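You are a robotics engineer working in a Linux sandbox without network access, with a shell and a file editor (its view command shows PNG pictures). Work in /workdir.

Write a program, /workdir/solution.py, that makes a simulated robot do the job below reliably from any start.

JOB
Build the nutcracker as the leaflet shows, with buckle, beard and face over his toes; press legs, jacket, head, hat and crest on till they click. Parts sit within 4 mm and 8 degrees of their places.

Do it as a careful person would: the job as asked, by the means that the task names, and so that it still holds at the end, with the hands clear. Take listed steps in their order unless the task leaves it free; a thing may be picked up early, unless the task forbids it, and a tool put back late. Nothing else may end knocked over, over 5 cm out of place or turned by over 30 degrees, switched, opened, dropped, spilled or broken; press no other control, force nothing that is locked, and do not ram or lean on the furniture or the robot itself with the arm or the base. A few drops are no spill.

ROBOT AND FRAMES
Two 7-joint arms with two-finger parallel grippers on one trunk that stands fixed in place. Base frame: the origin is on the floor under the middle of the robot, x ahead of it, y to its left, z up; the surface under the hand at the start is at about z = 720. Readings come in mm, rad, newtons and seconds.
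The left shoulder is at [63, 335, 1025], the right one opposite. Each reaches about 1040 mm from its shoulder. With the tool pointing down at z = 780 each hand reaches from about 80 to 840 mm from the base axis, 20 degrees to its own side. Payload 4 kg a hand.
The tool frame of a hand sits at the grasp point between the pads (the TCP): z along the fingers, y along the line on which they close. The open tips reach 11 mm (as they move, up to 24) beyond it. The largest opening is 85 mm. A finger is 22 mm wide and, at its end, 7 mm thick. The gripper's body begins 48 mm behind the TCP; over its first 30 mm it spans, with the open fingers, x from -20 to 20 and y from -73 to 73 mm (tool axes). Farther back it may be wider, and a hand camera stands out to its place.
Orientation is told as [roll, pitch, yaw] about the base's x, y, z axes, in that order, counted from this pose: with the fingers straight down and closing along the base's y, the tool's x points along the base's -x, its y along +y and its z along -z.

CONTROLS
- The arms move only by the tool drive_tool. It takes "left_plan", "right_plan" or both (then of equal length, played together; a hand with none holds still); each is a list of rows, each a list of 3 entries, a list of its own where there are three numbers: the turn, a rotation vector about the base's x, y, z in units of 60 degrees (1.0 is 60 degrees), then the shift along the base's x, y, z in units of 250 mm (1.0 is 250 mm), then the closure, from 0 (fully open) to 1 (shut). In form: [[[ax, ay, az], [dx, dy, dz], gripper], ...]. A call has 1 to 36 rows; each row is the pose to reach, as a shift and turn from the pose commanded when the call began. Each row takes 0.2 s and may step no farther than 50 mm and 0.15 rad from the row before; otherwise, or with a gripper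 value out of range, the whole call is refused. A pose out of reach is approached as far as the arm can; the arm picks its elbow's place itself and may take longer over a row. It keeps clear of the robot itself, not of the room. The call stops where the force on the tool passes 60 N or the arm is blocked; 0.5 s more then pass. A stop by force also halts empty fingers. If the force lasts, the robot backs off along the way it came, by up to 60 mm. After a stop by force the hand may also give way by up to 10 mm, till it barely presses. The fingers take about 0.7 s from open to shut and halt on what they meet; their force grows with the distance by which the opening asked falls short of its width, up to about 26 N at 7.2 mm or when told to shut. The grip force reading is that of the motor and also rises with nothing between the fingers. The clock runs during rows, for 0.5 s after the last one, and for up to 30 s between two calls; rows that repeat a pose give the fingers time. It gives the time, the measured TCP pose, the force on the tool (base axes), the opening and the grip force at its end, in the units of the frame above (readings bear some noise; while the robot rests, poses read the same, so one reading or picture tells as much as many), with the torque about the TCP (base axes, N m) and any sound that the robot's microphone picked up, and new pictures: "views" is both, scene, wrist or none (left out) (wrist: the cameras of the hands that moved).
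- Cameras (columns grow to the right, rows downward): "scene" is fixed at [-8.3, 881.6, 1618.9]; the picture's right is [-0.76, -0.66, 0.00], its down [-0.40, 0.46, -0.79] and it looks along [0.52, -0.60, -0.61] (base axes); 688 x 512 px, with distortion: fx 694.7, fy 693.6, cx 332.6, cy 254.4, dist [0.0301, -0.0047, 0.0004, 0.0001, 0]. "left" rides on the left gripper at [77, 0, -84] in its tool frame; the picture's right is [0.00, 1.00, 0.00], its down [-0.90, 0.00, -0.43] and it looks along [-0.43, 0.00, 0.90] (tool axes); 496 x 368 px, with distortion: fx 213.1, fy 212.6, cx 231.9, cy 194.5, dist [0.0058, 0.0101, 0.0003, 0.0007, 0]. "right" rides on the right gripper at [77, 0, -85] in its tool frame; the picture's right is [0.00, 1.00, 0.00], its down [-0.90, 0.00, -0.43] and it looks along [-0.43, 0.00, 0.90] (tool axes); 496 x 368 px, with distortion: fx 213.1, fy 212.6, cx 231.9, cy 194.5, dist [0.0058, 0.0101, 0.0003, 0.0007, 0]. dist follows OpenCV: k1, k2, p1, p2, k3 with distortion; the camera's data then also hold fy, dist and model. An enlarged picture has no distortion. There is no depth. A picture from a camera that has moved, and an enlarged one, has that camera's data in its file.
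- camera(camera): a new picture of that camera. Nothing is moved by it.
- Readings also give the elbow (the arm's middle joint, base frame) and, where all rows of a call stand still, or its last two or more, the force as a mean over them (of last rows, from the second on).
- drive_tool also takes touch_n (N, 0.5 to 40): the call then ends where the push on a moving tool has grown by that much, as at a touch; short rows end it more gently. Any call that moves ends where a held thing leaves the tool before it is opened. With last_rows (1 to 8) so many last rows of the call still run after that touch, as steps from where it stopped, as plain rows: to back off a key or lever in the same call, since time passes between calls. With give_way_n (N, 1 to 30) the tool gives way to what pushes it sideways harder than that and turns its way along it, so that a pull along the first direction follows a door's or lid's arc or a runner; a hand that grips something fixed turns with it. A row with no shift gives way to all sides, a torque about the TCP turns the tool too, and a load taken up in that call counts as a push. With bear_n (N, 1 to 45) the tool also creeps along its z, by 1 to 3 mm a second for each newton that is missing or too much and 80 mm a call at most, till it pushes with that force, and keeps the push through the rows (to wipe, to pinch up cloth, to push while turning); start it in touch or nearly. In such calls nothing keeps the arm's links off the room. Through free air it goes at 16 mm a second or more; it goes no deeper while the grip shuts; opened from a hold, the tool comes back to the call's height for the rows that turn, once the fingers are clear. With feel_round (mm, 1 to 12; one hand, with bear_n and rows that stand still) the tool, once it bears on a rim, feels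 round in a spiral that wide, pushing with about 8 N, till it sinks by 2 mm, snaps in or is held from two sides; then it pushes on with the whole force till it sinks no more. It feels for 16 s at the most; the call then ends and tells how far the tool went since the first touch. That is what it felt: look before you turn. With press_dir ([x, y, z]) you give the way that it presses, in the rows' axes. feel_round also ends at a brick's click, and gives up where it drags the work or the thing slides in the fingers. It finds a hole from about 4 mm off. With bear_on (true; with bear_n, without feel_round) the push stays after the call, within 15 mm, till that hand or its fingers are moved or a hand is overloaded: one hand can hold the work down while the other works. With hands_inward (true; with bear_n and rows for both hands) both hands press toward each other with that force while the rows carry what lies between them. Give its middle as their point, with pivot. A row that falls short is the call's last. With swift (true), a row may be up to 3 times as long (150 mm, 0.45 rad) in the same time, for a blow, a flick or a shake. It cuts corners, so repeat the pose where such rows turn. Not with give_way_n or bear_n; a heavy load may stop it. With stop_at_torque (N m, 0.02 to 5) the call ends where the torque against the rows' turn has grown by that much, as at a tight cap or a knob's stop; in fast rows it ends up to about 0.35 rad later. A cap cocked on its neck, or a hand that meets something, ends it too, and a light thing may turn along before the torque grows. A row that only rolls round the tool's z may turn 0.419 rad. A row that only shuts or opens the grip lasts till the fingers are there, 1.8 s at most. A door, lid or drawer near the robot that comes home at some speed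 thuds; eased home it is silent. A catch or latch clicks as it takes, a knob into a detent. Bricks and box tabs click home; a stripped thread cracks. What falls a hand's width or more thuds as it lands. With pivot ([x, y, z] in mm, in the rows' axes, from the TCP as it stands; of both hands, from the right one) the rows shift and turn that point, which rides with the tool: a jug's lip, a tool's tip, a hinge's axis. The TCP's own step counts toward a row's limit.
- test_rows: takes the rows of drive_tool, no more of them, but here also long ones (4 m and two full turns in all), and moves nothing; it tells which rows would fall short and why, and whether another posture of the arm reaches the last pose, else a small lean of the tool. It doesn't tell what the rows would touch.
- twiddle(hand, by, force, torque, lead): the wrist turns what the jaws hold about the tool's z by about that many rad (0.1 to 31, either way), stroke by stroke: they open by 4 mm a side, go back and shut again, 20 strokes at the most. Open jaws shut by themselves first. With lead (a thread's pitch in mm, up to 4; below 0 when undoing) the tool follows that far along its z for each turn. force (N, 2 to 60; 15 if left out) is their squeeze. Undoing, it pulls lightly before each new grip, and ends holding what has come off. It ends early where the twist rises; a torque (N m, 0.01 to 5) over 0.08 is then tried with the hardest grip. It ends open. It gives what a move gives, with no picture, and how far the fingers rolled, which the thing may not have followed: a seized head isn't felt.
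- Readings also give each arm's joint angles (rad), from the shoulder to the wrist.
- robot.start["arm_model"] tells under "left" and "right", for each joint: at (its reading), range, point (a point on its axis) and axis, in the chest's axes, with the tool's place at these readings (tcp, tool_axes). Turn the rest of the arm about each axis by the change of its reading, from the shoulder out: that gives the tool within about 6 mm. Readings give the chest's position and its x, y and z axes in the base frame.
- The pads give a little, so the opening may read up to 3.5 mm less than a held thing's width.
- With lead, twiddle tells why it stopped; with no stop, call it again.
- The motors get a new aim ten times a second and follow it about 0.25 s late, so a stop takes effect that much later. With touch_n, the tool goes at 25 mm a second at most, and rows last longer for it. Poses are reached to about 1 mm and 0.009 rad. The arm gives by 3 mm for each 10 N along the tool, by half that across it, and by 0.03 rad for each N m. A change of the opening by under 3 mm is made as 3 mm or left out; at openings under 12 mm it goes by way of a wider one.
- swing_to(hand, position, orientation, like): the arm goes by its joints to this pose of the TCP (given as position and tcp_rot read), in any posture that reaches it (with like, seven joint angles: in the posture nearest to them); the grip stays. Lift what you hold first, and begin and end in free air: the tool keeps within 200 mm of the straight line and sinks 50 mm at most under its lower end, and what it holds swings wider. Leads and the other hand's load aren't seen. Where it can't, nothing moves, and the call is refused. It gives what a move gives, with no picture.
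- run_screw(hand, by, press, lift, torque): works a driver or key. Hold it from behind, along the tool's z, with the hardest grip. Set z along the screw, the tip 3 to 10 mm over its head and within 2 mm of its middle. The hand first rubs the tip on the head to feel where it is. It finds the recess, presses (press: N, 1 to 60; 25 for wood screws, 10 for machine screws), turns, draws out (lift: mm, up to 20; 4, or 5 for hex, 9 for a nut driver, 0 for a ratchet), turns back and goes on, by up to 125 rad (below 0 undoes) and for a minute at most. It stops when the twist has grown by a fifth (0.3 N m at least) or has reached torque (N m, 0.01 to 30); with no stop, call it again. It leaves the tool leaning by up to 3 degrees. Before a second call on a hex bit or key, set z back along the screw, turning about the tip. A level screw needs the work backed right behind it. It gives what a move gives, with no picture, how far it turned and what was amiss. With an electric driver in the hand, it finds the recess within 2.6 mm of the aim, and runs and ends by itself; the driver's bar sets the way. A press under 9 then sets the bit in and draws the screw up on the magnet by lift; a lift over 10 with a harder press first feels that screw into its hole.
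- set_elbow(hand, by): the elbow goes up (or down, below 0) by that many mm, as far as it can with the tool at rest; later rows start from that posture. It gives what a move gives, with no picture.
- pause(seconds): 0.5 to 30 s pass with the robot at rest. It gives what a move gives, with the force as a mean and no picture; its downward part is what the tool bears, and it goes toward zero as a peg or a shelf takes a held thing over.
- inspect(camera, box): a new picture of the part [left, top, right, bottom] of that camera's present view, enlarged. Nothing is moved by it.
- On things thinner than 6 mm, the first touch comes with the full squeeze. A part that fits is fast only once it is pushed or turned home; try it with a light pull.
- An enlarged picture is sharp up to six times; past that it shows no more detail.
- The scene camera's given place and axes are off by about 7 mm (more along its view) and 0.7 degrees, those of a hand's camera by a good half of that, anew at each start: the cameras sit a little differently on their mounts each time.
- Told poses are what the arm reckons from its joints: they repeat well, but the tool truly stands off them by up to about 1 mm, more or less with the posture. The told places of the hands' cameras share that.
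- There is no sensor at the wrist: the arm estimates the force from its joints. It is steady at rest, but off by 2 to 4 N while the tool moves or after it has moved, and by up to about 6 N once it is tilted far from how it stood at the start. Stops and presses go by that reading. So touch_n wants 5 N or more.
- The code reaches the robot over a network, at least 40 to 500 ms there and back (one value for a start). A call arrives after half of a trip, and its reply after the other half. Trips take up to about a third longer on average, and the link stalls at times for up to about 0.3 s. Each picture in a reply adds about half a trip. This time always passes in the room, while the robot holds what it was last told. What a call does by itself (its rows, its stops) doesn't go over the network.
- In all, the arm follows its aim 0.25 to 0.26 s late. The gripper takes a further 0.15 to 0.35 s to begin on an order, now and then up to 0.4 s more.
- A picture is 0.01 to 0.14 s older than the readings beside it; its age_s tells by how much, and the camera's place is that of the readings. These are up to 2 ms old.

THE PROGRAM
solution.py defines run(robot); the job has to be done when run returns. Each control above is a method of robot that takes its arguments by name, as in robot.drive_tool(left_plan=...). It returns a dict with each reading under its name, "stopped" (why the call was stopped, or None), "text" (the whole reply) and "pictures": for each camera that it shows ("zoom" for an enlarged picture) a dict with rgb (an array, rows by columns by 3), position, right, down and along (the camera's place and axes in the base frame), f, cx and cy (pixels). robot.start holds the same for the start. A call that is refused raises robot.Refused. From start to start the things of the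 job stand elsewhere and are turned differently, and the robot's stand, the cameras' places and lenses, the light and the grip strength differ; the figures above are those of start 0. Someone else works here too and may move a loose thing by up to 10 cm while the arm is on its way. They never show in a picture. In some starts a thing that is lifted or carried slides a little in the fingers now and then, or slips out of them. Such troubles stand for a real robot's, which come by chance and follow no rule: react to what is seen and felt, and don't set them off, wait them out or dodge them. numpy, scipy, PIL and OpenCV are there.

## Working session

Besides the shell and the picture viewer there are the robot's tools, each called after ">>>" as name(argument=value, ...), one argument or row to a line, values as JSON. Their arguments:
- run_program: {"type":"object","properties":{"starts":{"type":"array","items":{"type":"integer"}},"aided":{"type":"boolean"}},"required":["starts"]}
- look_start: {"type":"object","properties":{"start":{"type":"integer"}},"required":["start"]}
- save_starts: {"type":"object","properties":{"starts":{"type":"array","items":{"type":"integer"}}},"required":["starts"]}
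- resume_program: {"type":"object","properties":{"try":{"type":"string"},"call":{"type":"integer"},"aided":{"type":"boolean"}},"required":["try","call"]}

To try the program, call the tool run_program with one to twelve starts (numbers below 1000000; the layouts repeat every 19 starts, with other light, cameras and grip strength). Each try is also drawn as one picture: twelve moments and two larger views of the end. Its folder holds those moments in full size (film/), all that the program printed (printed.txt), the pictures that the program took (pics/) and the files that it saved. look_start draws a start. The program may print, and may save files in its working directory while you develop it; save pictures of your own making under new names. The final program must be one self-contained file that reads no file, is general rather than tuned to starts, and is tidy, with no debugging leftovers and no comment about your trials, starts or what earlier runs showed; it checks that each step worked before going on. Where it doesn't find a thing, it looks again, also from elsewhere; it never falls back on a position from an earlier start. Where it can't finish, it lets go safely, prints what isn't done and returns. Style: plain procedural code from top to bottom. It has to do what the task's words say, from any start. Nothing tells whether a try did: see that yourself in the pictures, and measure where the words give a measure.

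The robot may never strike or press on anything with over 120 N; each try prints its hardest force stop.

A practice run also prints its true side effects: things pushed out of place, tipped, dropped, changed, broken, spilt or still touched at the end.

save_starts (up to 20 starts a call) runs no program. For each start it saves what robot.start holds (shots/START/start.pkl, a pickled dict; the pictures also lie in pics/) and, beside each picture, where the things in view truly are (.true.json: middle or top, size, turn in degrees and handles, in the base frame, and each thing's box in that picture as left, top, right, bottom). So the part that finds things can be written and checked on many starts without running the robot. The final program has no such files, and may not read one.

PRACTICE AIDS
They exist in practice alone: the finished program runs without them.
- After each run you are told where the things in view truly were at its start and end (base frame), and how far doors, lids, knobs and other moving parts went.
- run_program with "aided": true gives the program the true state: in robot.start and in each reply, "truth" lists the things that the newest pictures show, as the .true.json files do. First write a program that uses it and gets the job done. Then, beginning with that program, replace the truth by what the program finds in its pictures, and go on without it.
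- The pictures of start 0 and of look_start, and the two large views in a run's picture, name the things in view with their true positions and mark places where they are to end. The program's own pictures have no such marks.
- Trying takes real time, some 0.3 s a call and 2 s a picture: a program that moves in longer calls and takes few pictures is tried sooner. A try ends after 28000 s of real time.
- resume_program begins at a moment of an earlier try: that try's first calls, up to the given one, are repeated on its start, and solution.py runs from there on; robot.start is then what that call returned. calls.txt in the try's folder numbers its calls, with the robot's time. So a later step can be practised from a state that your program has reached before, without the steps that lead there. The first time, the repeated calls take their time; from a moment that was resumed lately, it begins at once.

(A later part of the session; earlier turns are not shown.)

```bash
cd /workdir && cat src/a_shapes.py
```

```text
"""Builds the nutcracker: finds each part with the hand cameras, plans a grip for it and presses it on.

Lengths are in mm. A pose is a 4x4 matrix. A part's z is its upright axis and its front is -y.
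"""
from contextlib import suppress
from itertools import product
from types import SimpleNamespace as Bag

import cv2
import numpy as np
from scipy.ndimage import maximum_filter, minimum_filter
from scipy.optimize import least_squares
from scipy.spatial import ConvexHull, Delaunay, cKDTree
from scipy.spatial.transform import Rotation as Rot

UP = np.array([0.0, 0.0, 1.0])
COLOURS = ['red', 'gold', 'wood', 'skin', 'blue', 'green', 'white', 'black']


# ---------------------------------------------------------------- poses

def norm(v):
    return np.linalg.norm(v, axis=-1)


def unit(v):
    return v / np.maximum(norm(v), 1e-9)[..., None]


def ramp(value, low, high):
    return np.clip((value - low) / (high - low), 0, 1)


def frame(rot=np.eye(3), at=(0, 0, 0)):
    pose = np.eye(4)
    pose[:3, :3], pose[:3, 3] = rot, at
    return pose


def shift(*by):
    return frame(at=np.ravel(by))


def turn(axis, degrees):
    return frame(Rot.from_euler(axis, degrees, degrees=True).as_matrix())


def levelled(pose):
    return shift(pose[:3, 3]) @ turn('z', np.degrees(np.arctan2(pose[1, 0], pose[0, 0])))


def spin(vector):
    return Rot.from_rotvec(vector).as_matrix()


def rotvec(rot):
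    return Rot.from_matrix(rot).as_rotvec()


def inverse(pose):
    return np.linalg.inv(pose)


def apply(pose, points):
    return points @ pose[:3, :3].T + pose[:3, 3]


def apart(a, b):
    """Distance and angle (degrees) between two poses."""
    return norm(a[:3, 3] - b[:3, 3]), np.degrees(norm(rotvec(a[:3, :3] @ b[:3, :3].T)))


# ---------------------------------------------------------------- shapes of the things

def turned(colour, *profile, at=(0, 0), sides=24, arc=None, oval=1.0):
    """A round piece, from rows of (radius, height)."""
    a = np.radians(np.linspace(*arc, sides) if arc else np.arange(sides) * 360 / sides)
    return colour, np.array([np.c_[at[0] + r * np.cos(a), at[1] + oval * r * np.sin(a), np.full(sides, z)]
                             for r, z in profile])


def squared(colour, *profile, at=(0, 0)):
    """A four-sided piece, from rows of (half width, half depth, height[, shift along y])."""
    return colour, np.array([[(at[0] + i * x, at[1] + sum(off) + j * y, z)
                              for i, j in ((1, -1), (1, 1), (-1, 1), (-1, -1))] for x, y, z, *off in profile], float)


def painted(radius, corners):
    """An outline on a round piece, from corners given as (degrees from the front, height)."""
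    a, z = np.hstack(np.linspace(corners, np.roll(corners, -1, 0), 1 + 16 // len(corners), endpoint=False)).reshape(-1, 2).T
    return 'paint', np.c_[radius * np.sin(np.radians(a)), -radius * np.cos(np.radians(a)), z][None]


def pair(make, x):
    return [make(x), make(-x)]


SHAPES = {
    'leaflet': [squared('white', (210, 1.5, 0, 1.5), (210, 1.5, 265, 154.5)),
                squared('white', (210, 94, 0, 99), (210, 94, 3, 99))],
    'board': [squared('wood', (85, 115, 0), (85, 115, 20.5)),
              squared('wood', (28, 11.2, 20.5), (28, 11.2, 109.5), at=(0, 75))],
    'plinth': [squared('green', (65, 47, 0), (65, 47, 23), (64, 46, 24)),
               turned('hole', (5.5, 24), at=(-47, -28), sides=12),
               *pair(lambda x: turned('wood', (4, 24), (4, 35.8), (2.8, 37), at=(x, 0), sides=12), 14.5),
               *pair(lambda x: turned('black', (9.5, 24), (8.7, 28.6), (6.7, 32.7), (3.6, 35.2), (0.5, 36.2),
                                      at=(x, -24), sides=16, oval=1.16), 14.5)],
    'leg': [turned('black', (11.8, 0), (11.8, 6), (10.7, 13), (12.1, 36.6)),
            turned('gold', (13, 36.6), (13, 41), (11.6, 42)), turned('white', (11.6, 42), (12.6, 68)),
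            turned('wood', (4, 68), (4, 77.5), (2.6, 79), sides=12), turned('hole', (5.3, 0), sides=12)],
    'skirt': [turned('gold', (29, 0), (29, 4.9), sides=32), turned('red', (29, 4.9), (28.6, 11), (25.1, 28), sides=32),
              squared('wood', (9, 9, 28), (9, 9, 49.5), (7.5, 7.5, 51))],
    'belt': [turned('black', (25.2, 0), (26, 0.8), (26, 10.2), (25.2, 11), sides=32),
             squared('hole', (9.3, 9.3, 11)), squared('hole', (10.3, 10.3, 0)),
             squared('gold', (7.9, 1.4, 0.5), (7.9, 1.4, 10.5), at=(0, -26.8))],
    'jacket': [turned('red', (24, 0), (25, 1), (28, 57), (27, 58), sides=32), turned('gold', (12.5, 58), (12.5, 66)),
               squared('wood', (7, 7, 66), (7, 7, 75.5), (5.5, 5.5, 77)), squared('hole', (10.4, 10.4, 0)),
               *pair(lambda x: squared('hole', (5.3, 6.3, 58), at=(x, 0)), 19.5),
               squared('red', (5, 3.6, 3, 38.5), (5, 3.6, 52, 29.4)),
               squared('white', (1, 3.3, 28.4, -26.8), (11, 3.3, 43.8, -28.8), (11, 3.3, 63.9, -28.8))],
    'arm': [squared('gold', (18.4, 10.4, 0), (18.9, 10.9, 1), (18.9, 10.9, 4.2), (18.6, 10.6, 5.2), (17.9, 9.9, 5.9),
                    (16.9, 8.9, 6.2)),
            squared('wood', (3, 4, -12.5), (4, 5, -11.5), (4, 5, 0), at=(-13.3, 0)),
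            turned('gold', (10.6, -7.4), (10.6, 0), at=(7.7, 0), sides=20),
            turned('red', (8.4, -58), (10.4, -7.4), at=(7.7, 0), sides=20),
            turned('gold', (9.1, -64), (9.1, -58), at=(7.7, 0), sides=20),
            turned('white', (3.5, -76), (7.6, -71), (6.5, -64), at=(7.7, 0), sides=12)],
    'head': [turned('white', (27.2, 2), (27.2, 21), (24.2, 40.7), sides=20, arc=(-15, 195)),
             turned('skin', (22.6, 0), (23.6, 1), (24, 41), (23, 42), sides=32),
             squared('skin', (3.6, 5.5, 18, -25.5), (1.5, 2, 31, -22)),
             turned('wood', (6, 42), (6, 51.5), (4.5, 53), sides=16), squared('hole', (8.3, 8.3, 0)),
             painted(23.7, [(-22, 2.9), (22, 2.9), (22, 9.8), (-22, 9.8)]),
             *pair(lambda x: painted(23.8, [(42.5 * x, 19.4), (20 * x, 17.4), (9 * x, 17.3), (9 * x, 13.2), (27.5 * x, 12.8)]), 1),
             *pair(lambda x: painted(23.9, [(x + 5.8 * np.cos(a), 27.6 + 2.9 * np.sin(a)) for a in np.arange(17) * 0.37]), 23)],
    'hat': [turned('gold', (26, 0), (26, 7.6), sides=32), turned('blue', (26, 7.6), (25, 8.9), (27.4, 34.7), sides=32),
            turned('gold', (27.4, 34.7), (28.1, 38.9), sides=32), turned('blue', (28.1, 38.9), (27, 40), sides=32),
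            turned('wood', (3.5, 40), (3.5, 47.8), (2.3, 49), sides=12), turned('hole', (7.2, 0), sides=16)],
    'crest': [turned('gold', (9, 0), (9, 9.4), (6.35, 12.3), (9, 15.7), (9.5, 20.4), (6.9, 25.2), (1.7, 28.3), sides=20),
              turned('hole', (4.9, 0), sides=12)],
    'staff': [turned('white', (4.4, 0), (4.4, 137), sides=16),
              turned('gold', (6.9, 137), (6.9, 150), (4.1, 152), (9, 157.5), (9, 164), (3, 171), sides=16)],
    'tip': [turned('white', (3.7, 0), (4.4, 0.7), (4.4, 6), sides=16)],
}


def build(pieces, spacing):
    """Turns pieces into convex solids (for sight lines), points on their edges and coloured points on their skin."""
    solids, edges, skin = [], [], []
    for colour, rings in pieces:
        count, sides = rings.shape[:2]
        after = np.roll(rings, -1, 1)
        if colour in ('hole', 'paint'):
            outs = unit(rings[0] * [1, 1, 0]) if colour == 'paint' else [UP if rings[0, 0, 2] > 0 else -UP] * sides
            edges += [(a, b, out, out, True) for a, b, out in zip(rings[0], after[0], outs)]
            continue
        faces = unit(np.cross(after[1:] - rings[:-1], rings[1:] - after[:-1]))
        around = np.concatenate([np.tile(-UP, (1, sides, 1)), faces, np.tile(UP, (1, sides, 1))])
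        for i, j in np.ndindex(count, sides):
            edges.append((rings[i, j], after[i, j], around[i, j], around[i + 1, j], around[i, j] @ around[i + 1, j] < 0.85))
        for i, j in np.ndindex(count - 1, sides):
            edges.append((rings[i, j], rings[i + 1, j], faces[i, j - 1], faces[i, j], sides == 4))
        for i in range(count - 1):
            normals = np.vstack([faces[i], -UP, UP])
            solids.append(np.c_[normals, np.sum(normals * np.vstack([rings[i], rings[i, 0], rings[i + 1, 0]]), 1)])
        middles = np.repeat(rings[[0, -1]].mean(1, keepdims=True), sides, 1)
        low = np.concatenate([middles[:1], rings])
        high = np.concatenate([rings, middles[1:]])
        corners = np.array([low, np.roll(low, -1, 1), np.roll(high, -1, 1), high]).reshape(4, -1, 3)
        for a, b, c in (corners[[0, 1, 2]], corners[[0, 2, 3]]):
            area = norm(np.cross(b - a, c - a)) / 2
            skin.append(np.c_[a, b, c, around.reshape(-1, 3), area, np.full(len(a), COLOURS.index(colour))])
    rows = []
    for a, b, left, right, sharp in edges:
        steps = int(norm(b - a) / spacing * 1.5 + 0.75)
        rows += [np.r_[a + (b - a) * (i + 0.5) / steps, unit(b - a), left, right, sharp] for i in range(steps)]
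    rows, skin = np.array(rows), np.vstack(skin)
    area = np.cumsum(skin[:, 12])
    marks = np.arange(0.5, area[-1] / spacing ** 2)
    skin = skin[np.searchsorted(area, marks * spacing ** 2)]
    u, v = np.sqrt(marks * 0.7548777 % 1)[:, None], (marks * 0.5698403 % 1)[:, None]
    points = (1 - u) * skin[:, :3] + u * (1 - v) * skin[:, 3:6] + u * v * skin[:, 6:9]
    outer = ~inside(solids, points + 0.3 * skin[:, 9:12])
    corners = np.vstack([rings.reshape(-1, 3) for _, rings in pieces])
    return Bag(solids=solids, edge=rows[:, :3], along=rows[:, 3:6], left=rows[:, 6:9], right=rows[:, 9:12],
               sharp=rows[:, 12] > 0, skin=points[outer], normal=skin[outer, 9:12], colour=skin[outer, 13].astype(int),
               corners=corners, middle=(corners.min(0) + corners.max(0)) / 2,
               radius=norm(corners.max(0) - corners.min(0)) / 2)


def inside(solids, points):
    return np.any([(points @ planes[:, :3].T < planes[:, 3]).all(1) for planes in solids], 0)


def hidden(solids, points, eye):
    """Which of the points have one of the solids between them and the eye."""
    rays = unit(eye - points)
    start = points + 0.4 * rays
    out = np.zeros(len(points), bool)
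    for planes in solids:
        rate = rays @ planes[:, :3].T
        meet = (planes[:, 3] - 0.03 - start @ planes[:, :3].T) / np.where(np.abs(rate) < 1e-9, 1e-9, rate)
        enter = np.where(rate < 0, meet, 0).max(1).clip(0)
        out |= enter < np.minimum(np.where(rate >= 0, meet, 1e4).min(1), norm(eye - points))
    return out


SPACING = {'leaflet': 12, 'board': 5, 'plinth': 3, 'crest': 1.3, 'tip': 1}
MODELS = {kind: build(pieces, SPACING.get(kind, 2)) for kind, pieces in SHAPES.items()}
```

```bash
cd /workdir && cat src/b_vision.py
```

```text
def merged(members):
    """One model from several, given as (model, pose) pairs."""
    whole = Bag(solids=[solid for model, pose in members for solid in moved_solids(model.solids, pose)])
    for key in ('edge', 'skin', 'corners'):
        setattr(whole, key, np.vstack([apply(pose, getattr(model, key)) for model, pose in members]))
    for key in ('along', 'left', 'right', 'normal'):
        setattr(whole, key, np.vstack([getattr(model, key) @ pose[:3, :3].T for model, pose in members]))
    for key in ('sharp', 'colour'):
        setattr(whole, key, np.concatenate([getattr(model, key) for model, _ in members]))
    whole.middle = (whole.corners.min(0) + whole.corners.max(0)) / 2
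    return whole


def moved_solids(solids, pose):
    turned_normals = [planes[:, :3] @ pose[:3, :3].T for planes in solids]
    return [np.c_[normals, planes[:, 3] + normals @ pose[:3, 3]] for normals, planes in zip(turned_normals, solids)]


def firm_pieces(kind):
    """The pieces that bear on things; the head's hair gives."""
    return SHAPES[kind][kind == 'head':]


def lying(kind, roll):
    """The poses in which a part can lie along x on the plane z = 0, rolled by so many degrees; the most level first."""
    model, corners = MODELS[kind], np.vstack([rings.reshape(-1, 3) for _, rings in firm_pieces(kind)])
    pitches = np.arange(-20, 80, 0.5)
    poses = [turn('y', 90 + pitch) @ turn('z', roll) for pitch in pitches]
    heights = np.array([-apply(pose, corners - model.skin.mean(0))[:, 2].min() for pose in poses])
    steady = [i for i in np.flatnonzero(heights == minimum_filter(heights, 25)) if 0 < i < len(poses) - 1]
    return [shift(*-apply(poses[i], model.middle * UP)[:2], -apply(poses[i], corners)[:, 2].min()) @ poses[i]
            for i in sorted(steady, key=lambda i: abs(pitches[i]))]


# ---------------------------------------------------------------- fitting shapes to pictures

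def likeness(rgb):
    """How well each pixel agrees with each of the COLOURS, from 0 to 1."""
    hue, sat, val = cv2.split(cv2.cvtColor(np.float32(rgb / 255), cv2.COLOR_RGB2HSV))
    hue = (hue + 60) % 360 - 60

    def band(a, b, c, d):
        return ramp(hue, a, b) * ramp(hue, d, c)

    return np.float32(np.dstack([
        band(-35, -15, 10, 20) * ramp(sat, 0.15, 0.35),
        band(22, 32, 56, 72) * ramp(sat, 0.15, 0.42) * ramp(val, 0.08, 0.2),
        band(12, 25, 55, 80) * ramp(sat, 0.06, 0.16) * ramp(val, 0.15, 0.35),
        band(2, 12, 40, 60) * ramp(sat + 0.1 * ramp(val, 0.7, 0.95), 0.12, 0.22) * ramp(sat, 0.72, 0.55) * ramp(val, 0.1, 0.35),
        band(190, 210, 240, 265) * ramp(sat, 0.13, 0.3),
        band(75, 115, 175, 200) * ramp(sat, 0.04, 0.12),
        ramp(sat, 0.4, 0.2) * ramp(val, 0.1, 0.42),
        ramp(sat * val, 0.17, 0.07) * (1 - 0.5 * ramp(val, 0.35, 0.7))]))


def view_of(picture, eye_error, gain):
    axes = Rot.from_matrix(np.c_[picture['right'], picture['down'], picture['along']]).as_matrix()
    told = frame(axes, picture['position'])
    rgb = cv2.GaussianBlur(np.float32(picture['rgb']), (0, 0), 0.8)
    return Bag(told=told, pose=told @ eye_error, f=picture['f'], centre=np.array([picture['cx'], picture['cy']]),
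               size=np.array(rgb.shape[1::-1]), rgb=rgb, tone=12 * np.sqrt(rgb + 6), like=likeness(rgb / gain), blockers=[])


def project(view, points):
    """Pixels of the points, and the points in the camera's frame."""
    local = (points - view.pose[:3, 3]) @ view.pose[:3, :3]
    return view.centre + view.f * local[..., :2] / np.maximum(local[..., 2:], 1), local


def in_picture(view, points):
    pixels, local = project(view, points)
    return (pixels > 3).all(-1) & (pixels < view.size - 4).all(-1) & (local[..., 2] > 20)


def sample(image, pixels):
    where = np.float32(pixels).reshape(len(pixels), -1, 2)
    values = cv2.remap(image, where, None, cv2.INTER_LINEAR, borderMode=cv2.BORDER_REPLICATE)
    return values.reshape(pixels.shape[:-1] + image.shape[2:])


def visible(model, pose, view, most, whole=False):
    """The edge points and skin points that the camera sees; with whole, also those outside its picture or covered."""
    eye = apply(inverse(pose), view.pose[:3, 3])
    rays = unit(eye - model.edge)
    left, right = np.sum(rays * model.left, 1), np.sum(rays * model.right, 1)
    edges = np.flatnonzero((left * right < 0) | (model.sharp & (left > 0) & (right > 0)))
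    edges = edges[::1 + len(model.edge) // (4 * most)]
    skin = np.arange(0, len(model.skin), 1 + len(model.skin) // (2 * most))
    facing = np.sum(unit(eye - model.skin[skin]) * model.normal[skin], 1)
    skin, facing = skin[facing > 0.2], facing[facing > 0.2]
    points = np.vstack([model.edge[edges], model.skin[skin]])
    world = apply(pose, points)
    seen = np.ones(len(points), bool) if whole else in_picture(view, world)
    seen[seen] = ~hidden(model.solids, points[seen], eye)
    if not whole:
        seen[seen] = ~hidden(view.blockers, world[seen], view.pose[:3, 3])
    on_edge, on_skin = seen[:len(edges)], seen[len(edges):]
    edges, skin = edges[on_edge], skin[on_skin]
    share = np.bincount(model.colour, minlength=len(COLOURS))[model.colour[skin]] / len(model.colour)
    return Bag(edge=model.edge[edges], along=model.along[edges], length=norm(np.cross(rays[edges], model.along[edges])),
               skin=model.skin[skin], colour=model.colour[skin], area=facing[on_skin] * np.minimum(share ** -0.5, 4))


def edge_normals(view, seen, pose):
    pixels, local = project(view, apply(pose, seen.edge))
    tangent = unit(project(view, apply(pose, seen.edge + 0.1 * seen.along))[0] - pixels)
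    return pixels, local, tangent, np.c_[-tangent[:, 1], tangent[:, 0]]


def match_edges(view, seen, pose, reach):
    """For each edge point: how many pixels off the nearest clear edge lies, how clear it is, and how the point
    moves across it per mm along the base's axes."""
    pixels, local, tangent, normal = edge_normals(view, seen, pose)
    steps = np.arange(-np.ceil(reach) - 2, np.ceil(reach) + 2.1)
    strips = (pixels[:, None, None] + normal[:, None, None] * steps[:, None, None]
              + tangent[:, None, None] * np.array([[-2], [0], [2]]))
    profile = sample(view.tone, strips).mean(2)
    slope = norm(profile[:, 2:] - profile[:, :-2]) / 2
    before, peak, after = slope[:, :-2], slope[:, 1:-1], slope[:, 2:]
    worth = ((peak >= before) & (peak > after)) * peak / (peak + 4) * np.exp(-(steps[2:-2] / reach) ** 2)
    best = np.arange(len(worth)), worth.argmax(1)
    before, peak, after = before[best], peak[best], after[best]
    offset = steps[2:-2][best[1]] + np.clip(0.5 * (after - before) / np.maximum(2 * peak - before - after, 1e-6), -1, 1)
    rate = view.f / local[:, 2:] * np.c_[normal, -np.sum(normal * local[:, :2], 1) / local[:, 2]]
    return offset, ramp(peak, 1, 4.5) * (worth[best] > 0), rate @ view.pose[:3, :3].T


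def pixel_size(view, point):
    return project(view, point)[1][2] / view.f


def refine(model, start, view, axes, slack, reach):
    """Pulls the model's edges onto the picture's. Slack tells how far it may shift along and turn about the axes."""
    pose, hub = start, model.middle * UP
    mm = pixel_size(view, apply(pose, hub))
    to_axes = np.kron(np.eye(2), axes.T)
    stiffness = to_axes.T @ np.diag(1 / np.r_[slack[:3], np.radians(slack[3:])] ** 2) @ to_axes
    for count, span in enumerate(np.geomspace(max(reach / mm, 2), max(0.7 / mm, 1.8), 8)):
        if count % 3 == 0:
            seen = visible(model, pose, view, 700)
        if len(seen.edge) < 12:
            break
        offset, clear, rate = match_edges(view, seen, pose, span)
        centre = apply(pose, hub)
        jacobian = np.c_[rate, np.cross(apply(pose, seen.edge) - centre, rate)]
        weight = clear * seen.length / (1 + (offset / (0.4 * span)) ** 2)
        weight *= 60 / len(weight) / max(0.25 / mm, 0.4) ** 2
        drift = np.r_[apply(start, hub) - centre, rotvec(start[:3, :3] @ pose[:3, :3].T)]
        step = np.linalg.solve(jacobian.T @ (jacobian * weight[:, None]) + stiffness,
                               jacobian.T @ (weight * offset) + stiffness @ drift)
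        pose = frame(spin(step[3:]), centre + step[:3]) @ shift(-centre) @ pose
    return pose


def evidence(model, pose, view):
    """Sums of (edges met, edges in sight, colours met, colours in sight)."""
    seen = visible(model, pose, view, 1500)
    if min(len(seen.edge), len(seen.skin)) < 12:
        return np.array([0, 1, 0, 1.0])
    near = max(0.6 / pixel_size(view, apply(pose, model.middle)), 1.2)
    offset, clear, _ = match_edges(view, seen, pose, near)
    like = sample(view.like[..., :4], project(view, apply(pose, seen.skin))[0])
    like = np.c_[like, sample(view.like[..., 4:], project(view, apply(pose, seen.skin))[0])]
    return np.array([seen.length @ (clear * ramp(np.abs(offset), 1.6 * near, 0.6 * near)), seen.length.sum(),
                     seen.area @ like[np.arange(len(like)), seen.colour], seen.area.sum()])


def ranking(sums):
    """Scores rows of evidence against each other, so that explaining more of the picture counts."""
    return ((sums[..., 0] - 0.3 * sums[..., 1]) / sums[..., 1].max()
            + (sums[..., 2] - 0.35 * sums[..., 3]) / sums[..., 3].max())


def coarse_maps(view, shrink):
    """Small pictures: edge strength in 8 directions, then likeness to each colour, inside a neutral border."""
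    size = tuple(np.maximum(view.size * shrink, 8).astype(int).tolist())
    small = cv2.resize(view.tone, size, interpolation=cv2.INTER_AREA)
    gx, gy = cv2.Sobel(small, -1, 1, 0) / 8, cv2.Sobel(small, -1, 0, 1) / 8
    xx, xy, yy = (gx * gx).sum(2), (gx * gy).sum(2), (gy * gy).sum(2)
    strength, angle = ramp(np.sqrt(xx + yy), 1.5, 12) ** 0.7, np.arctan2(2 * xy, xx - yy)
    maps = [cv2.dilate(np.float32(strength * np.cos(angle - k * np.pi / 4).clip(0) ** 2), np.ones((2, 2))) for k in range(8)]
    maps = [cv2.GaussianBlur(m, (0, 0), 0.7) for m in maps]
    maps += [cv2.resize(like, size, interpolation=cv2.INTER_AREA) for like in cv2.split(view.like)]
    return np.pad(np.array(maps), ((0, 0), (1, 1), (1, 1)), constant_values=0.3), np.array(size)


def best_shifts(model, view, guesses, span, step, axes=None):
    """Slides each guess along the axes; gives its best pose and a rough score for each, the most promising first."""
    counts = [np.arange(-(reach // step), reach // step + 1) * step for reach in span]
    offsets = np.stack(np.meshgrid(*counts), -1).reshape(-1, 3) @ (np.eye(3) if axes is None else axes).T
    maps, size = coarse_maps(view, min(1, pixel_size(view, apply(guesses[0], model.middle)) / (0.6 * step)))
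    slides = np.float32(offsets @ view.pose[:3, :3])
    poses, sums = [], []
    for guess in guesses:
        seen = visible(model, guess, view, 220, whole=True)
        normal = edge_normals(view, seen, guess)[3]
        layer = np.r_[np.round(np.arctan2(normal[:, 1], normal[:, 0]) * 8 / np.pi).astype(int) % 8, 8 + seen.colour]
        local = np.float32(project(view, apply(guess, np.vstack([seen.edge, seen.skin])))[1])
        scale = np.float32(view.f) / np.maximum(local[:, 2, None] + slides[:, 2], 1)
        u, v = [np.clip(((local[:, k, None] + slides[:, k]) * scale + np.float32(view.centre[k] + 0.5))
                        * np.float32(size[k] / view.size[k]) + 1, 0, size[k] + 1).astype(int) for k in (0, 1)]
        values = maps[layer[:, None], v, u]
        edges, colours = seen.length @ values[:len(normal)], seen.area @ values[len(normal):]
        best = np.argmax(edges / (seen.length.sum() + 1) + colours / (seen.area.sum() + 1))
        poses.append(shift(offsets[best]) @ guess)
        sums.append([edges[best], seen.length.sum(), colours[best], seen.area.sum()])
    sums = np.array(sums) + 1e-6
    return [(poses[i], sums[i, 0] / sums[i, 1] + sums[i, 2] / sums[i, 3]) for i in np.argsort(-ranking(sums))]


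def locate(model, view, guesses, span, step, slack, axes=None, tries=3, keep=1):
    """The pose near one of the guesses that best explains the picture, with its quality (0 to 1).

    Span tells how far to search along each of the axes. With no axes the thing rests on a level top: then x runs
    along a lying thing, which is free to roll about it. So many first guesses as keep tells are also tried in place.
    """
    starts = []
    for pose, _ in best_shifts(model, view, guesses, span, step, axes):
        if len(starts) < tries and all(apart(pose, other)[1] > 3 * tries for other in starts):
            starts.append(pose)
    fits = []
    for pose in guesses[:keep] + starts:
        own_axes, own_slack = axes, np.array(slack, float)
        if axes is None:
            own_axes = turn('z', np.degrees(np.arctan2(pose[1, 2], pose[0, 2])))[:3, :3]
            own_slack[3] = 20 if abs(pose[2, 2]) < 0.7 else slack[3]
        fits.append(refine(model, pose, view, own_axes, own_slack, 1.5 * step))
    sums = np.array([evidence(model, pose, view) for pose in fits])
    best = (ranking(sums) + 0.02 * (np.arange(len(fits)) == 0)).argmax()
    edges, colours = sums[best, 0] / sums[best, 1], sums[best, 2] / sums[best, 3]
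    return Bag(pose=fits[best], quality=edges ** 0.6 * max(colours, ramp(edges, 0.7, 1)) ** 0.4)
```

```bash
cd /workdir && cat src/d_look.py
```

```text
# ---------------------------------------------------------------- looking for things

SURE, LIKELY = 0.75, 0.62
ALIKE = {'leg': 1, 'hat': 1, 'crest': 1, 'staff': 1, 'skirt': 90}       # degrees after which a part looks the same
ROLL_STEP = {'leg': 360, 'hat': 360, 'crest': 360, 'staff': 360, 'skirt': 30, 'jacket': 22.5, 'head': 15, 'arm': 45}
TELLTALE = {'plinth': ('green', 30), 'leg': ('gold', 6), 'skirt': ('red', 15), 'belt': ('gold', 4), 'jacket': ('red', 20),
            'arm': ('red', 9), 'head': ('skin', 13), 'hat': ('blue', 15), 'crest': ('gold', 6),
            'staff': ('gold', 7)}       # a colour and the size of its patch
HANG = 3       # degrees by which an arm hangs inward
ON_BOARD = {'leg 1': shift(60, -85, 21), 'leg 2': shift(60, -25, 21), 'belt': shift(-45, 5, 21),
            'staff': shift(-40, -55, 5), 'arm 1': shift(33.3, 75, 110) @ turn('y', HANG),
            'arm 2': shift(-33.3, 75, 110) @ turn('z', 180) @ turn('y', HANG)}
LOOSE = ['hat', 'jacket', 'skirt', 'head', 'crest']


def blockers(hand, pose, point, radius, without):
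    """The solids of the hand, its load and the other things that could stand between its camera and the point."""
    gap = reading(hand, 'finger_gap')
    normals = np.repeat(np.eye(3), 2, 0) * np.tile([-1, 1], 3)[:, None]
    solids = [np.c_[normals, box * np.tile([-1, 1], 3)] for box in hand_boxes(gap)[:5]]
    solids = moved_solids(solids, pose) + moved_solids(solids[:3], pose @ np.diag([1, -1, 1, 1]))
    eye = apply(pose, hand.mount[:3, 3])
    line = np.linspace(eye, point, 30)
    for name, where in JOB.poses.items():
        model, where = model_of(name), pose @ hand.hold if name == hand.load else where
        if name not in without and norm(line - apply(where, model.middle)).min() < model.radius + radius:
            solids += moved_solids(model.solids, where)
    return solids


def snap(hand, points=None, margin=0, without=()):
    """A picture from the hand's camera, enlarged to the points and so many mm round them."""
    lens = hand.lens
    lens.pose = tool(hand) @ hand.mount @ hand.eye_error
    middle = half = lens.size / 2
    if points is not None:
        pixels, local = project(lens, points)
        extent = np.ptp(pixels, axis=0) + 2 * margin * lens.f / max(local[:, 2].min(), 50)
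        half = half * np.clip(max(extent / lens.size), 1 / 6, 1)
        middle = np.clip((pixels.min(0) + pixels.max(0)) / 2, half, lens.size - half)
    reply = JOB.robot.inspect(camera=hand.name, box=np.r_[middle - half, middle + half].round().astype(int).tolist())
    view = view_of(reply['pictures']['zoom'], hand.eye_error, hand.gain)
    if points is not None:
        view.blockers = blockers(hand, tool(hand), points.mean(0), norm(np.ptp(points, axis=0)) / 2, without)
    return view


def ray(view, pixels):
    return np.concatenate([(pixels - view.centre) / view.f, np.ones_like(pixels[..., :1])], -1) @ view.pose[:3, :3].T


def at_height(view, pixels, height):
    rays = ray(view, pixels)
    return view.pose[:3, 3] + rays * (height - view.pose[2, 3]) / np.minimum(rays[..., 2:], -1e-3)


def support(name, point):
    """The height of what a loose thing would rest on at this point."""
    for base, half, height in (('board', (85, 115), 21), ('plinth', (65, 47), 24)):
        if name in STEPS and base in JOB.poses:
            if (np.abs(apply(inverse(JOB.poses[base]), point)[:2]) < half).all():
                return JOB.table + height
    return JOB.table


def resting_poses(name):
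    """Every way in which the thing can rest on the plane z = 0 about the origin."""
    kind = kind_of(name)
    step = 5 if kind in ('board', 'plinth', 'staff') else 10
    standing = [] if kind in ('arm', 'staff') else [0] if ALIKE.get(kind) == 1 else range(0, ALIKE.get(kind, 360), step)
    rolls = np.arange(0, 360 if kind != 'skirt' else 90, ROLL_STEP[kind]) if kind in ROLL_STEP else []
    lies = [pose for roll in rolls for pose in lying(kind, roll)[:1 + (name in JOB.fallen)]]
    return ([turn('z', yaw) for yaw in standing]
            + [turn('z', yaw) @ pose for pose in lies for yaw in range(0, 360, step if len(lies) < 4 else 15)])


def leaning_poses(name):
    """The thing about the origin, tipped every way, with its lowest point on the plane z = 0."""
    kind, model = kind_of(name), model_of(name)
    step = {'staff': 6, 'leg': 10}.get(kind, 15)
    poses = [turn('z', yaw) @ turn('y', pitch) @ turn('z', roll) @ shift(-model.middle * UP)
             for pitch in range(step, 150, step) for yaw in np.arange(0, 360, step / np.sin(np.radians(pitch)))
             for roll in np.arange(0, ALIKE.get(kind, 360), ROLL_STEP.get(kind, 30))]
    return [shift(-apply(pose, model.corners)[:, 2].min() * UP) @ pose for pose in poses]


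def or_leaning(name, view, fit):
    """This fit or, where a fallen part matches the picture clearly better so, one in which it leans on something."""
    if name not in JOB.fallen or not 0.4 < fit.quality < 0.85:
        return fit
    model = model_of(name)
    pixel = project(view, apply(fit.pose, model.middle * UP))[0]
    floor = min(support(name, corner) for corner in apply(fit.pose, model.corners[::7]))
    hubs = [(pose, apply(pose, model.middle * UP)) for pose in leaning_poses(name)]
    guesses = [shift(at_height(view, pixel, floor + hub[2]) - hub) @ pose for pose, hub in hubs]
    guesses = [pose for pose, _ in best_shifts(model, view, guesses, (12, 12, 0), 2)[:100]]
    other = locate(model, view, guesses, (0, 0, 0), 2, (8, 8, 5, 8, 8, 8), np.eye(3), tries=7, keep=10)
    return other if other.quality > fit.quality + 0.08 else fit


def in_sight(view, model, pose):
    """How far a fit can be trusted for the share of the thing that is in the picture and not covered, from 0 to 1."""
    points = apply(pose, model.skin[::5])
    shown = in_picture(view, points)
    return ramp(shown.mean(), 0, 0.8) * ramp(np.mean(shown & ~hidden(view.blockers, points, view.pose[:3, 3])), 0.1, 0.6)


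def nearest_alike(name, pose, old, view):
    """Of the poses in which the part looks the same in this view, the one turned least from the old one."""
    step = 1 if faceless(name, apply(inverse(pose), view.pose[:3, 3])) else ALIKE.get(kind_of(name), 360)
    offset = old[:3, :3].T @ pose[:3, :3]
    angle = np.degrees(np.arctan2(offset[0, 1] - offset[1, 0], offset[0, 0] + offset[1, 1]))
    return pose @ turn('z', step * round(angle / step))


def about(point, rotation):
    return shift(point) @ rotation @ shift(-point)


def rest_slack(name):
    lean = {'arm': 2.5, 'staff': 1.5, 'leg': 0.6}.get(kind_of(name), 0.3)
    return 5, 5, 1.0 if lean > 1 else 0.3, lean, lean, 8


def patches(name, view):
    """Pixels at which the thing's telltale colour stands out on the table, the strongest first."""
    colour, size = TELLTALE[kind_of(name)]
    pixels = np.float32(np.dstack(np.meshgrid(*map(np.arange, view.size))))
    ground = at_height(view, pixels, JOB.table + 20)
    weight = np.float32((np.abs(ground[..., :2] - [735, 50]) < [255, 750]).all(-1))
    for other, pose in sorted(JOB.poses.items(), key=lambda item: item[0] != 'board'):
        if other not in (name, 'plinth') and all(other != hand.load for hand in HANDS.values()):
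            outline, local = project(view, apply(pose, model_of(other).corners))
            if local[:, 2].min() > 20:
                hull = cv2.convexHull(np.int32(outline.round()))
                fade = (0.4 if colour in ('gold', 'skin') else 1) if other == 'board' else 0
                cv2.fillConvexPoly(weight, hull, fade)
                cv2.polylines(weight, [hull], True, fade, 5)
    spread = size / pixel_size(view, at_height(view, view.centre, JOB.table))
    like = view.like[..., COLOURS.index(colour)] * (ramp(view.rgb.max(2), 70, 170) if colour in ('gold', 'skin') else 1)
    strength = cv2.GaussianBlur(like * weight, (0, 0), spread) - cv2.GaussianBlur(like * (weight > 0), (0, 0), 3 * spread)
    peaks = np.argwhere((strength == maximum_filter(strength, int(4 * spread) + 3)) & (strength > 0.03))
    return np.float64(sorted(peaks, key=lambda peak: -strength[tuple(peak)])).reshape(-1, 2)[:6, ::-1]


def leads(name, model, view):
    """The poses of the thing that best agree with a wide picture, each with its rough score."""
    rests = resting_poses(name)
    if kind_of(name) not in TELLTALE:
        spots = np.array([[750, y, JOB.table] for y in range(-600, 601, 200)])
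        return [best_shifts(model, view, [shift(spot) @ pose for pose in rests], (200, 110, 0), 10)[0]
                for spot in spots[in_picture(view, spots)]]
    colour, size = TELLTALE[kind_of(name)]
    rests = rests[::1 + len(rests) // 150]
    marks = [apply(pose, model_of(name).skin[model_of(name).colour == COLOURS.index(colour)].mean(0)) for pose in rests]
    found = []
    for pixel in patches(name, view):
        floor = support(name, at_height(view, pixel, JOB.table + 30))
        guesses = [shift(at_height(view, pixel, floor + mark[2]) - mark) @ pose for pose, mark in zip(rests, marks)]
        found.append(best_shifts(model, view, guesses, (10 + size, 10 + size, 0), 2 + size / 10)[0])
    return found


def find_leaflet(views):
    """Looks for the front of the leaflet's foot, a long bright outline on the table. Tells whether it stands out."""
    ground = np.mgrid[500:1000:3, -700:700:3, :1].T[0] + JOB.table * UP
    rises = np.zeros((3, *ground.shape[:2]))
    for view in views:
        shade = np.log(sample(view.rgb, project(view, ground)[0]).max(-1) + 10)
        by_y, by_x = np.gradient(np.where(in_picture(view, ground), shade, np.nan))
        rises = np.fmax(rises, ramp(np.array([by_x, by_y, -by_y]), 0.02, 0.12))
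    rises = [cv2.blur(cv2.dilate(rise, np.ones((2, 2))), (3, 3)) for rise in rises]
    rims = [np.linspace(*ends) for ends in (((-210, 0, 0), (210, 0, 0), 140), ((210, 0, 0), (210, 70, 0), 35),
                                            ((-210, 0, 0), (-210, 70, 0), 35))]
    options = []
    for yaw in range(-120, -59):
        met = 0
        for rise, rim in zip(rises, rims):
            kernel = np.zeros((151, 151))
            np.add.at(kernel, tuple(np.int32(apply(turn('z', yaw), rim) / 3 + 75.5).T[1::-1]), 1 / 210)
            met = met + cv2.filter2D(rise, -1, kernel, borderType=cv2.BORDER_CONSTANT)
        options.append((met.max(), yaw, met.argmax()))
    met, yaw, index = max(options)
    if met > 0.7:
        set_pose('leaflet', shift(ground.reshape(-1, 3)[index]) @ turn('z', yaw))
    return met > 0.7


def find(name, overviews):
    """Looks closely at the best leads in these (hand, picture) pairs. Tells whether the thing is there."""
    if name == 'leaflet':
        return find_leaflet([view for _, view in overviews])
    riders = riders_of(name)
    model, rests = with_riders(name, riders), resting_poses(name)
    ranked = sorted(((score, pose, hand) for hand, view in overviews for pose, score in leads(name, model, view)),
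                    key=lambda lead: -lead[0])
    if name in riders_of('board'):
        ranked = [(2, JOB.poses[name], hand) for hand, view in overviews if in_picture(view, JOB.poses[name][:3, 3])] + ranked
    best, size = Bag(quality=0), model_of(name).radius
    for score, pose, hand in ranked[:4]:
        if best.quality > SURE and score < 0.9 * ranked[0][0]:
            break
        view = snap(hand, apply(pose, model.corners), 15 + size / 5, without=[name, *riders])
        hub = model_of(name).middle * UP
        under = shift(*apply(pose, hub)[:2], support(name, apply(pose, hub)))
        guesses = [pose] + [under @ rest for rest in rests if size < 100]
        slack = np.maximum(rest_slack(name) if size < 100 else (10, 10, 2, 0.3, 0.3, 8), hand.doubt * np.eye(6)[2])
        fit = locate(model, view, guesses, (8 + size / 10, 8 + size / 10, 0), 1 + size / 40, slack, tries=6)
        fit = or_leaning(name, view, fit)
        fit.quality *= in_sight(view, model, fit.pose)
        best = max(best, fit, key=lambda option: option.quality)
    if best.quality > LIKELY:
        set_pose(name, best.pose)
    return best.quality > LIKELY


def with_riders(name, riders):
    """One model of a thing and all that sits on it."""
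    return merged([(model_of(name), np.eye(4))] + [(model_of(rider), place) for rider, place in riders.items()])


def overview(hand, y, x=575, tilt=28):
    """A wide picture of the table from above its near edge, or None where the hand can't get there."""
    pose = shift(x, y, 1025) @ turn('y', -tilt) @ turn('z', 180) @ DOWN
    if hand.load is None:
        hand.opening = 85
    if clearance(hand, pose[None], 85, obstacles(hand.load), hand.load is not None)[0] > 15 and travel(hand, pose):
        return snap(hand)


def search_for(name):
    """Looks for the thing all over the table, from one place after another."""
    last = JOB.poses.get(name, np.eye(4))[1, 3]
    stands = [(hand, y * hand.side, x, tilt) for hand in HANDS.values()
              for y, x, tilt in ((300, 575, 28), (80, 540, 30), (440, 650, 28), (200, 650, 18))]
    for hand, y, x, tilt in sorted(stands, key=lambda stand: abs(stand[1] - last) + 2 * stand[2] + 300 * bool(stand[0].load)):
        view = overview(hand, y, x, tilt)
        if view and name in riders_of('board'):
            find('board', [(hand, view)])
        if view and find(name, [(hand, view)]):
            return
    raise GiveUp(f'the {name} is nowhere to be seen')


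def balance(hand, view):
    """Takes the camera's colour cast from the grey of the table."""
    spots = np.mgrid[580:900:8, -500:600:8, :1].reshape(3, -1).T + JOB.table * UP
    colours = sample(view.rgb, project(view, spots[in_picture(view, spots)])[0])
    grey = colours[(np.ptp(colours, axis=1) < 0.3 * colours.max(1)) & (colours.max(1) > 30)]
    hand.gain = np.median(grey / grey.mean(1, keepdims=True), axis=0) ** 0.85
    view.like = likeness(view.rgb / hand.gain)


def survey(names):
    views = [(hand, overview(hand, 300 * hand.side)) for hand in HANDS.values()]
    views = [(hand, view) for hand, view in views if view]
    for hand, view in views:
        balance(hand, view)
    for name in names:
        if not find(name, views):
            search_for(name)
            return survey(names[names.index(name) + 1:])


def viewpoints(hand, point, distance):
    """Tool poses whose camera has the point at this distance, clear of the fingers."""
    out = point - hand.shoulder
    outward = np.degrees(np.arctan2(out[1], out[0]))
    spot = apply(hand.mount, distance * unit(np.array([0, -0.12, 1])))
    return np.array([shift(point) @ turn('z', outward + side) @ turn('y', -tilt) @ turn('z', roll) @ DOWN @ shift(-spot)
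                     for side, tilt in [(0, 0), (0, 20), (0, 40), (-50, 25), (50, 25), (-30, 45), (30, 45)]
                     for roll in range(0, 360, 20)])


def solve_eye(hand, shots, marks):
    """Fits the camera's true seat on the hand, and the plinth's place, to where its marks were seen."""
    start = JOB.poses['plinth']

    def unpack(x):
        return frame(spin(x[3:6] / 500), x[:3]), start @ frame(spin(x[9] / 100 * UP), x[6:9])

    def misses(x):
        eye_error, plinth = unpack(x)
        out = [x[:6] / 5, [plinth[2, 3] - JOB.table]]
        for view, pixels in shots:
            view.pose = view.told @ eye_error
            seen, local = project(view, apply(plinth, marks))
            out.append(((seen - pixels) * local[:, 2:] / view.f / 0.3).ravel())
        return np.concatenate(out)

    result = least_squares(misses, np.zeros(10), loss='soft_l1')
    hand.eye_error, plinth = unpack(result.x)
    set_pose('plinth', plinth)
    return np.abs(result.fun[7:]).mean() * 0.3


def calibrate(hand):
    """Measures how the camera truly sits on the hand, from pictures of the plinth taken from different sides."""
    model = MODELS['plinth']
    marks = np.array([[x, y, 23] for x in (-65, 65) for y in (-47, 47)] + [[0, 0, 36]])
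    shots, tried = [], []
    for distance in (250, 200, 260, 190, 230, 210, 250, 200, 240, 220, 200, 250):
        plinth = JOB.poses['plinth']
        centre = apply(plinth, 24 * UP)
        poses = viewpoints(hand, centre, distance)
        looks = unit(centre - (poses @ hand.mount)[:, :3, 3])
        cost = effort(hand, poses) + 4 * ramp(-looks[:, 2], 0.8, 0.6)
        for earlier, look in tried:
            cost += 2 * ramp(np.sum(poses[:, :3, :3] * earlier[:3, :3], (1, 2)), 1.5, 3) + ramp(looks @ look, 0.75, 1)
        cost += 0.2 * ramp(np.sum(poses[:, :3, :3] * tool(hand)[:3, :3], (1, 2)), 3, -1)
        cost[(clearance(hand, poses, 85, obstacles()) < 30) | (above_table(poses, hand_boxes(85)) < 100)] = np.inf
        best = cost.argmin()
        tried.append((poses[best], looks[best]))
        if np.isinf(cost[best]) or not travel(hand, poses[best]):
            continue
        view = snap(hand, apply(plinth, model.corners), 16, without=['plinth'])
        guesses = [plinth @ turn('z', yaw) for yaw in (0, -4, 4, 180)]
        fit = locate(model, view, guesses, (15, 15, 9), 3, (10, 10, 10, 2, 2, 5), np.eye(3))
        if fit.quality < LIKELY:
            search_for('plinth')
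            shots = []
            continue
        if apart(fit.pose, plinth)[1] > 90:
            set_pose('plinth', guesses[-1])
            shots = []
        pose = refine(model, fit.pose, view, np.eye(3), np.array([10, 10, 10, 3, 3, 3]), 1)
        shots.append((view, project(view, apply(pose, marks))[0]))
        if solve_eye(hand, shots, marks) > 0.7:
            shots = shots[-1:]
            solve_eye(hand, shots, marks)
        if len(shots) == 5:
            hand.doubt = 0
            return JOB.poses['plinth'][2, 3]
    raise GiveUp(f'the {hand.name} camera could not be measured in')


def faceless(name, eye):
    """Whether this is the head and an eye at this point of its frame sees only hair, which doesn't tell its turn."""
    return name == 'head' and unit(eye - 25 * UP)[1] > 0.25


def stand_to_see(hand, name, pose, sides):
    """Takes the camera to where it sees a part at this pose from about one of these sides. Tells whether it got there."""
    middle = model_of(name).middle
    poses = viewpoints(hand, apply(pose, middle), 170 + 1.2 * model_of(name).radius)
    eyes = unit(apply(inverse(pose), (poses @ hand.mount)[:, :3, 3]) - middle)
    astray = norm(eyes[:, None] - unit(np.array(sides, float))).min(1)
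    cost = effort(hand, poses) + 3 * astray + 0.3 * ramp(np.sum(poses[:, :3, :3] * tool(hand)[:3, :3], (1, 2)), 3, -1)
    cost[(clearance(hand, poses, hand.opening, obstacles()) < 25) | (astray > 0.9)] = np.inf
    return any(np.isfinite(cost[i]) and travel(hand, poses[i]) for i in np.argsort(cost)[:6])


def simplest_fit(model, view, axes, *trials):
    """Of several searches, each given as (guesses, span, slack), the first that explains the picture about as well as any."""
    best = Bag(quality=-1)
    for guesses, span, slack in trials:
        if best.quality < 0.86:
            fit = locate(model, view, guesses, span, 1.5, slack, axes, keep=len(trials[0][0]))
            best = fit if fit.quality > best.quality + 0.06 else best
    return best


def look_at_board(hand):
    model, old = MODELS['board'], JOB.poses['board']
    view = snap(hand, apply(old, model.corners), 15, without=['board'])
    guesses = [old @ turn('z', yaw) for yaw in (0, -3, 3)]
    fit = locate(model, view, guesses, (12, 12, 0), 1.5, (6, 6, 0.3, 0.15, 0.15, 3), keep=3)
    if fit.quality > LIKELY:
        set_pose('board', fit.pose)


def look_at_part(hand, name, thorough):
    """Measures a resting part from where the hand stands. Tells whether it is about where it was thought to be.

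    The thin staff tells little of how far off it is, so the board is measured in its stead while it stands there.
    """
    model, old = model_of(name), JOB.poses[name]
    socketed = name == 'staff' and name in riders_of('board')
    if socketed and thorough:
        look_at_board(hand)
    middle = apply(old, model.middle * UP)
    span = 12 if thorough else 6
    view = snap(hand, apply(old, model.corners), span + 3, without=[name])
    guesses = [about(middle, turn('z', yaw)) @ old for yaw in (0, -6, 6)]
    fit = locate(model, view, guesses, (span, span, 0), 1.5, rest_slack(name))
    if thorough and (name in LOOSE + ['belt'] or old[2, 2] < 0.7 or fit.quality < SURE):
        under = shift(middle[0], middle[1], support(name, middle))
        others = [under @ pose for pose in resting_poses(name) if (pose[2, 2] > 0.7) == (old[2, 2] > 0.7) or fit.quality < SURE]
        fit = or_leaning(name, view, locate(model, view, guesses + others, (span, span, 0), 2, rest_slack(name), tries=6))
    if fit.quality > LIKELY:
        JOB.poses[name] = nearest_alike(name, JOB.poses[name] if socketed and fit.pose[2, 2] > 0.7 else fit.pose, old, view)
    return fit.quality > LIKELY


def look_at_load(hand, lean=0):
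    """Measures how the part sits in the fingers. Tells whether it could be made out there.

    It may be as it was, or have slid down or swung about the pads, or have shifted in any way. The staff would look
    the same after that, so it is left to the touch.
    """
    if hand.load == 'staff' or not still_held(hand):
        return still_held(hand)
    name, now = hand.load, tool(hand)
    model, old, axes = model_of(name), now @ hand.hold, now[:3, :3]
    view = snap(hand, apply(old, model.corners), 12, without=[name])
    pads = now @ shift(0, 0, tip(reading(hand, 'finger_gap')) - 12)
    sinking = unit(axes[:, 1] * axes[2, 1] - UP)

    def swung(axis, degrees):
        return pads @ turn(axis, degrees) @ inverse(pads)

    steady = [swung('x', -lean * share) @ old for share in ((1, 0.8, 0.55, 0.3, 0) if lean else (0,))]
    slid = [shift(far * sinking) @ swung('y', swing) @ pose for pose in steady[::2]
            for far in (0, 2, 4, 6, 8, 11, 14, 18, -3, -6) for swing in sorted(range(-32, 33, 4), key=abs)]
    shifted = [swung('y', swing) @ swung(axis, degrees) @ old for swing in range(-40, 41, 10)
               for axis in 'xz' for degrees in (-20, -10, 0, 10, 20)]
    shifted += [old @ turn('z', roll) for roll in (-20, -12, -6, 6, 12, 20)]
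    slack = (1, 0.7, 1, 2, 2, 1) if lean else (0.5, 0.5, 0.4, 0.5, 0.4, 0.7)
    best = simplest_fit(model, view, axes, (steady, (0, 0, 0), slack),
                        (slid, (0, 0, 0), (1, 0.7, 1.2, 2 if lean else 1, 2.5, 1)), (shifted, (12, 3, 12), (4, 2, 4, 5, 6, 5)))
    if best.quality > LIKELY:
        hand.hold = inverse(now) @ nearest_alike(name, best.pose, old, view)
    return best.quality > LIKELY


def look_at_tip(hand, expected):
    """Where the tip of the held staff rests on the plinth, looked for in front of and behind the expected point."""
    away = unit((expected - apply(tool(hand), hand.mount[:3, 3])) * [1, 1, 0])
    axes = np.c_[away, np.cross(UP, away), UP]
    view = snap(hand, np.array([expected - 22 * away, expected + 22 * away]), 6, without=['staff', 'plinth'])
    fit = locate(MODELS['tip'], view, [frame(axes, expected)], (16, 1.5, 0), 0.5, (2, 1, 0.01, 0.1, 0.1, 0.1), axes)
    return fit.pose[:3, 3] if fit.quality > 0.55 else expected


def look_at_place(hand, name, wanted):
    """Measures a part that has been put on, from elsewhere too if it seems amiss. Gives its pose, how much too high
    it is and whether it is near enough to the wanted pose; None if it isn't seen there."""
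    model, hangs, miss = model_of(name), kind_of(name) == 'arm', None
    sides = [(0.4, 1, 0.7), (0.4, -1, 0.7), (1, 0, 0.7)] if hangs else [(0.7, -1, 0.9), (-0.7, -1, 0.9)]
    middle = shift(0, 0, min(model.middle[2], 40))
    JOB.poses[name] = wanted
    for look in range(3):
        if look or hangs:
            stand_to_see(hand, name, wanted, sides)
        view = snap(hand, apply(wanted, model.corners), 12, without=[name])
        fit = simplest_fit(model, view, np.eye(3), ([wanted], (0, 0, 0), (1.2, 1.2, 1.2, 1, 1, 2)),
                           ([shift(4 * UP) @ wanted], (4.5, 4.5, 7.5), (3, 3, 2, 2, 2, 4)))
        if fit.quality > LIKELY:
            pose = nearest_alike(name, fit.pose, wanted, view)
            off, askew = apart(pose @ middle, wanted @ middle)
            miss = Bag(pose=pose, high=(pose @ middle - wanted @ middle)[2, 3], right=off < 3.5 and askew < 7)
            if miss.right:
                break
        JOB.shunned.append((hand, tool(hand)))
    return miss


def still_held(hand):
    return reading(hand, 'finger_gap') > 4
```

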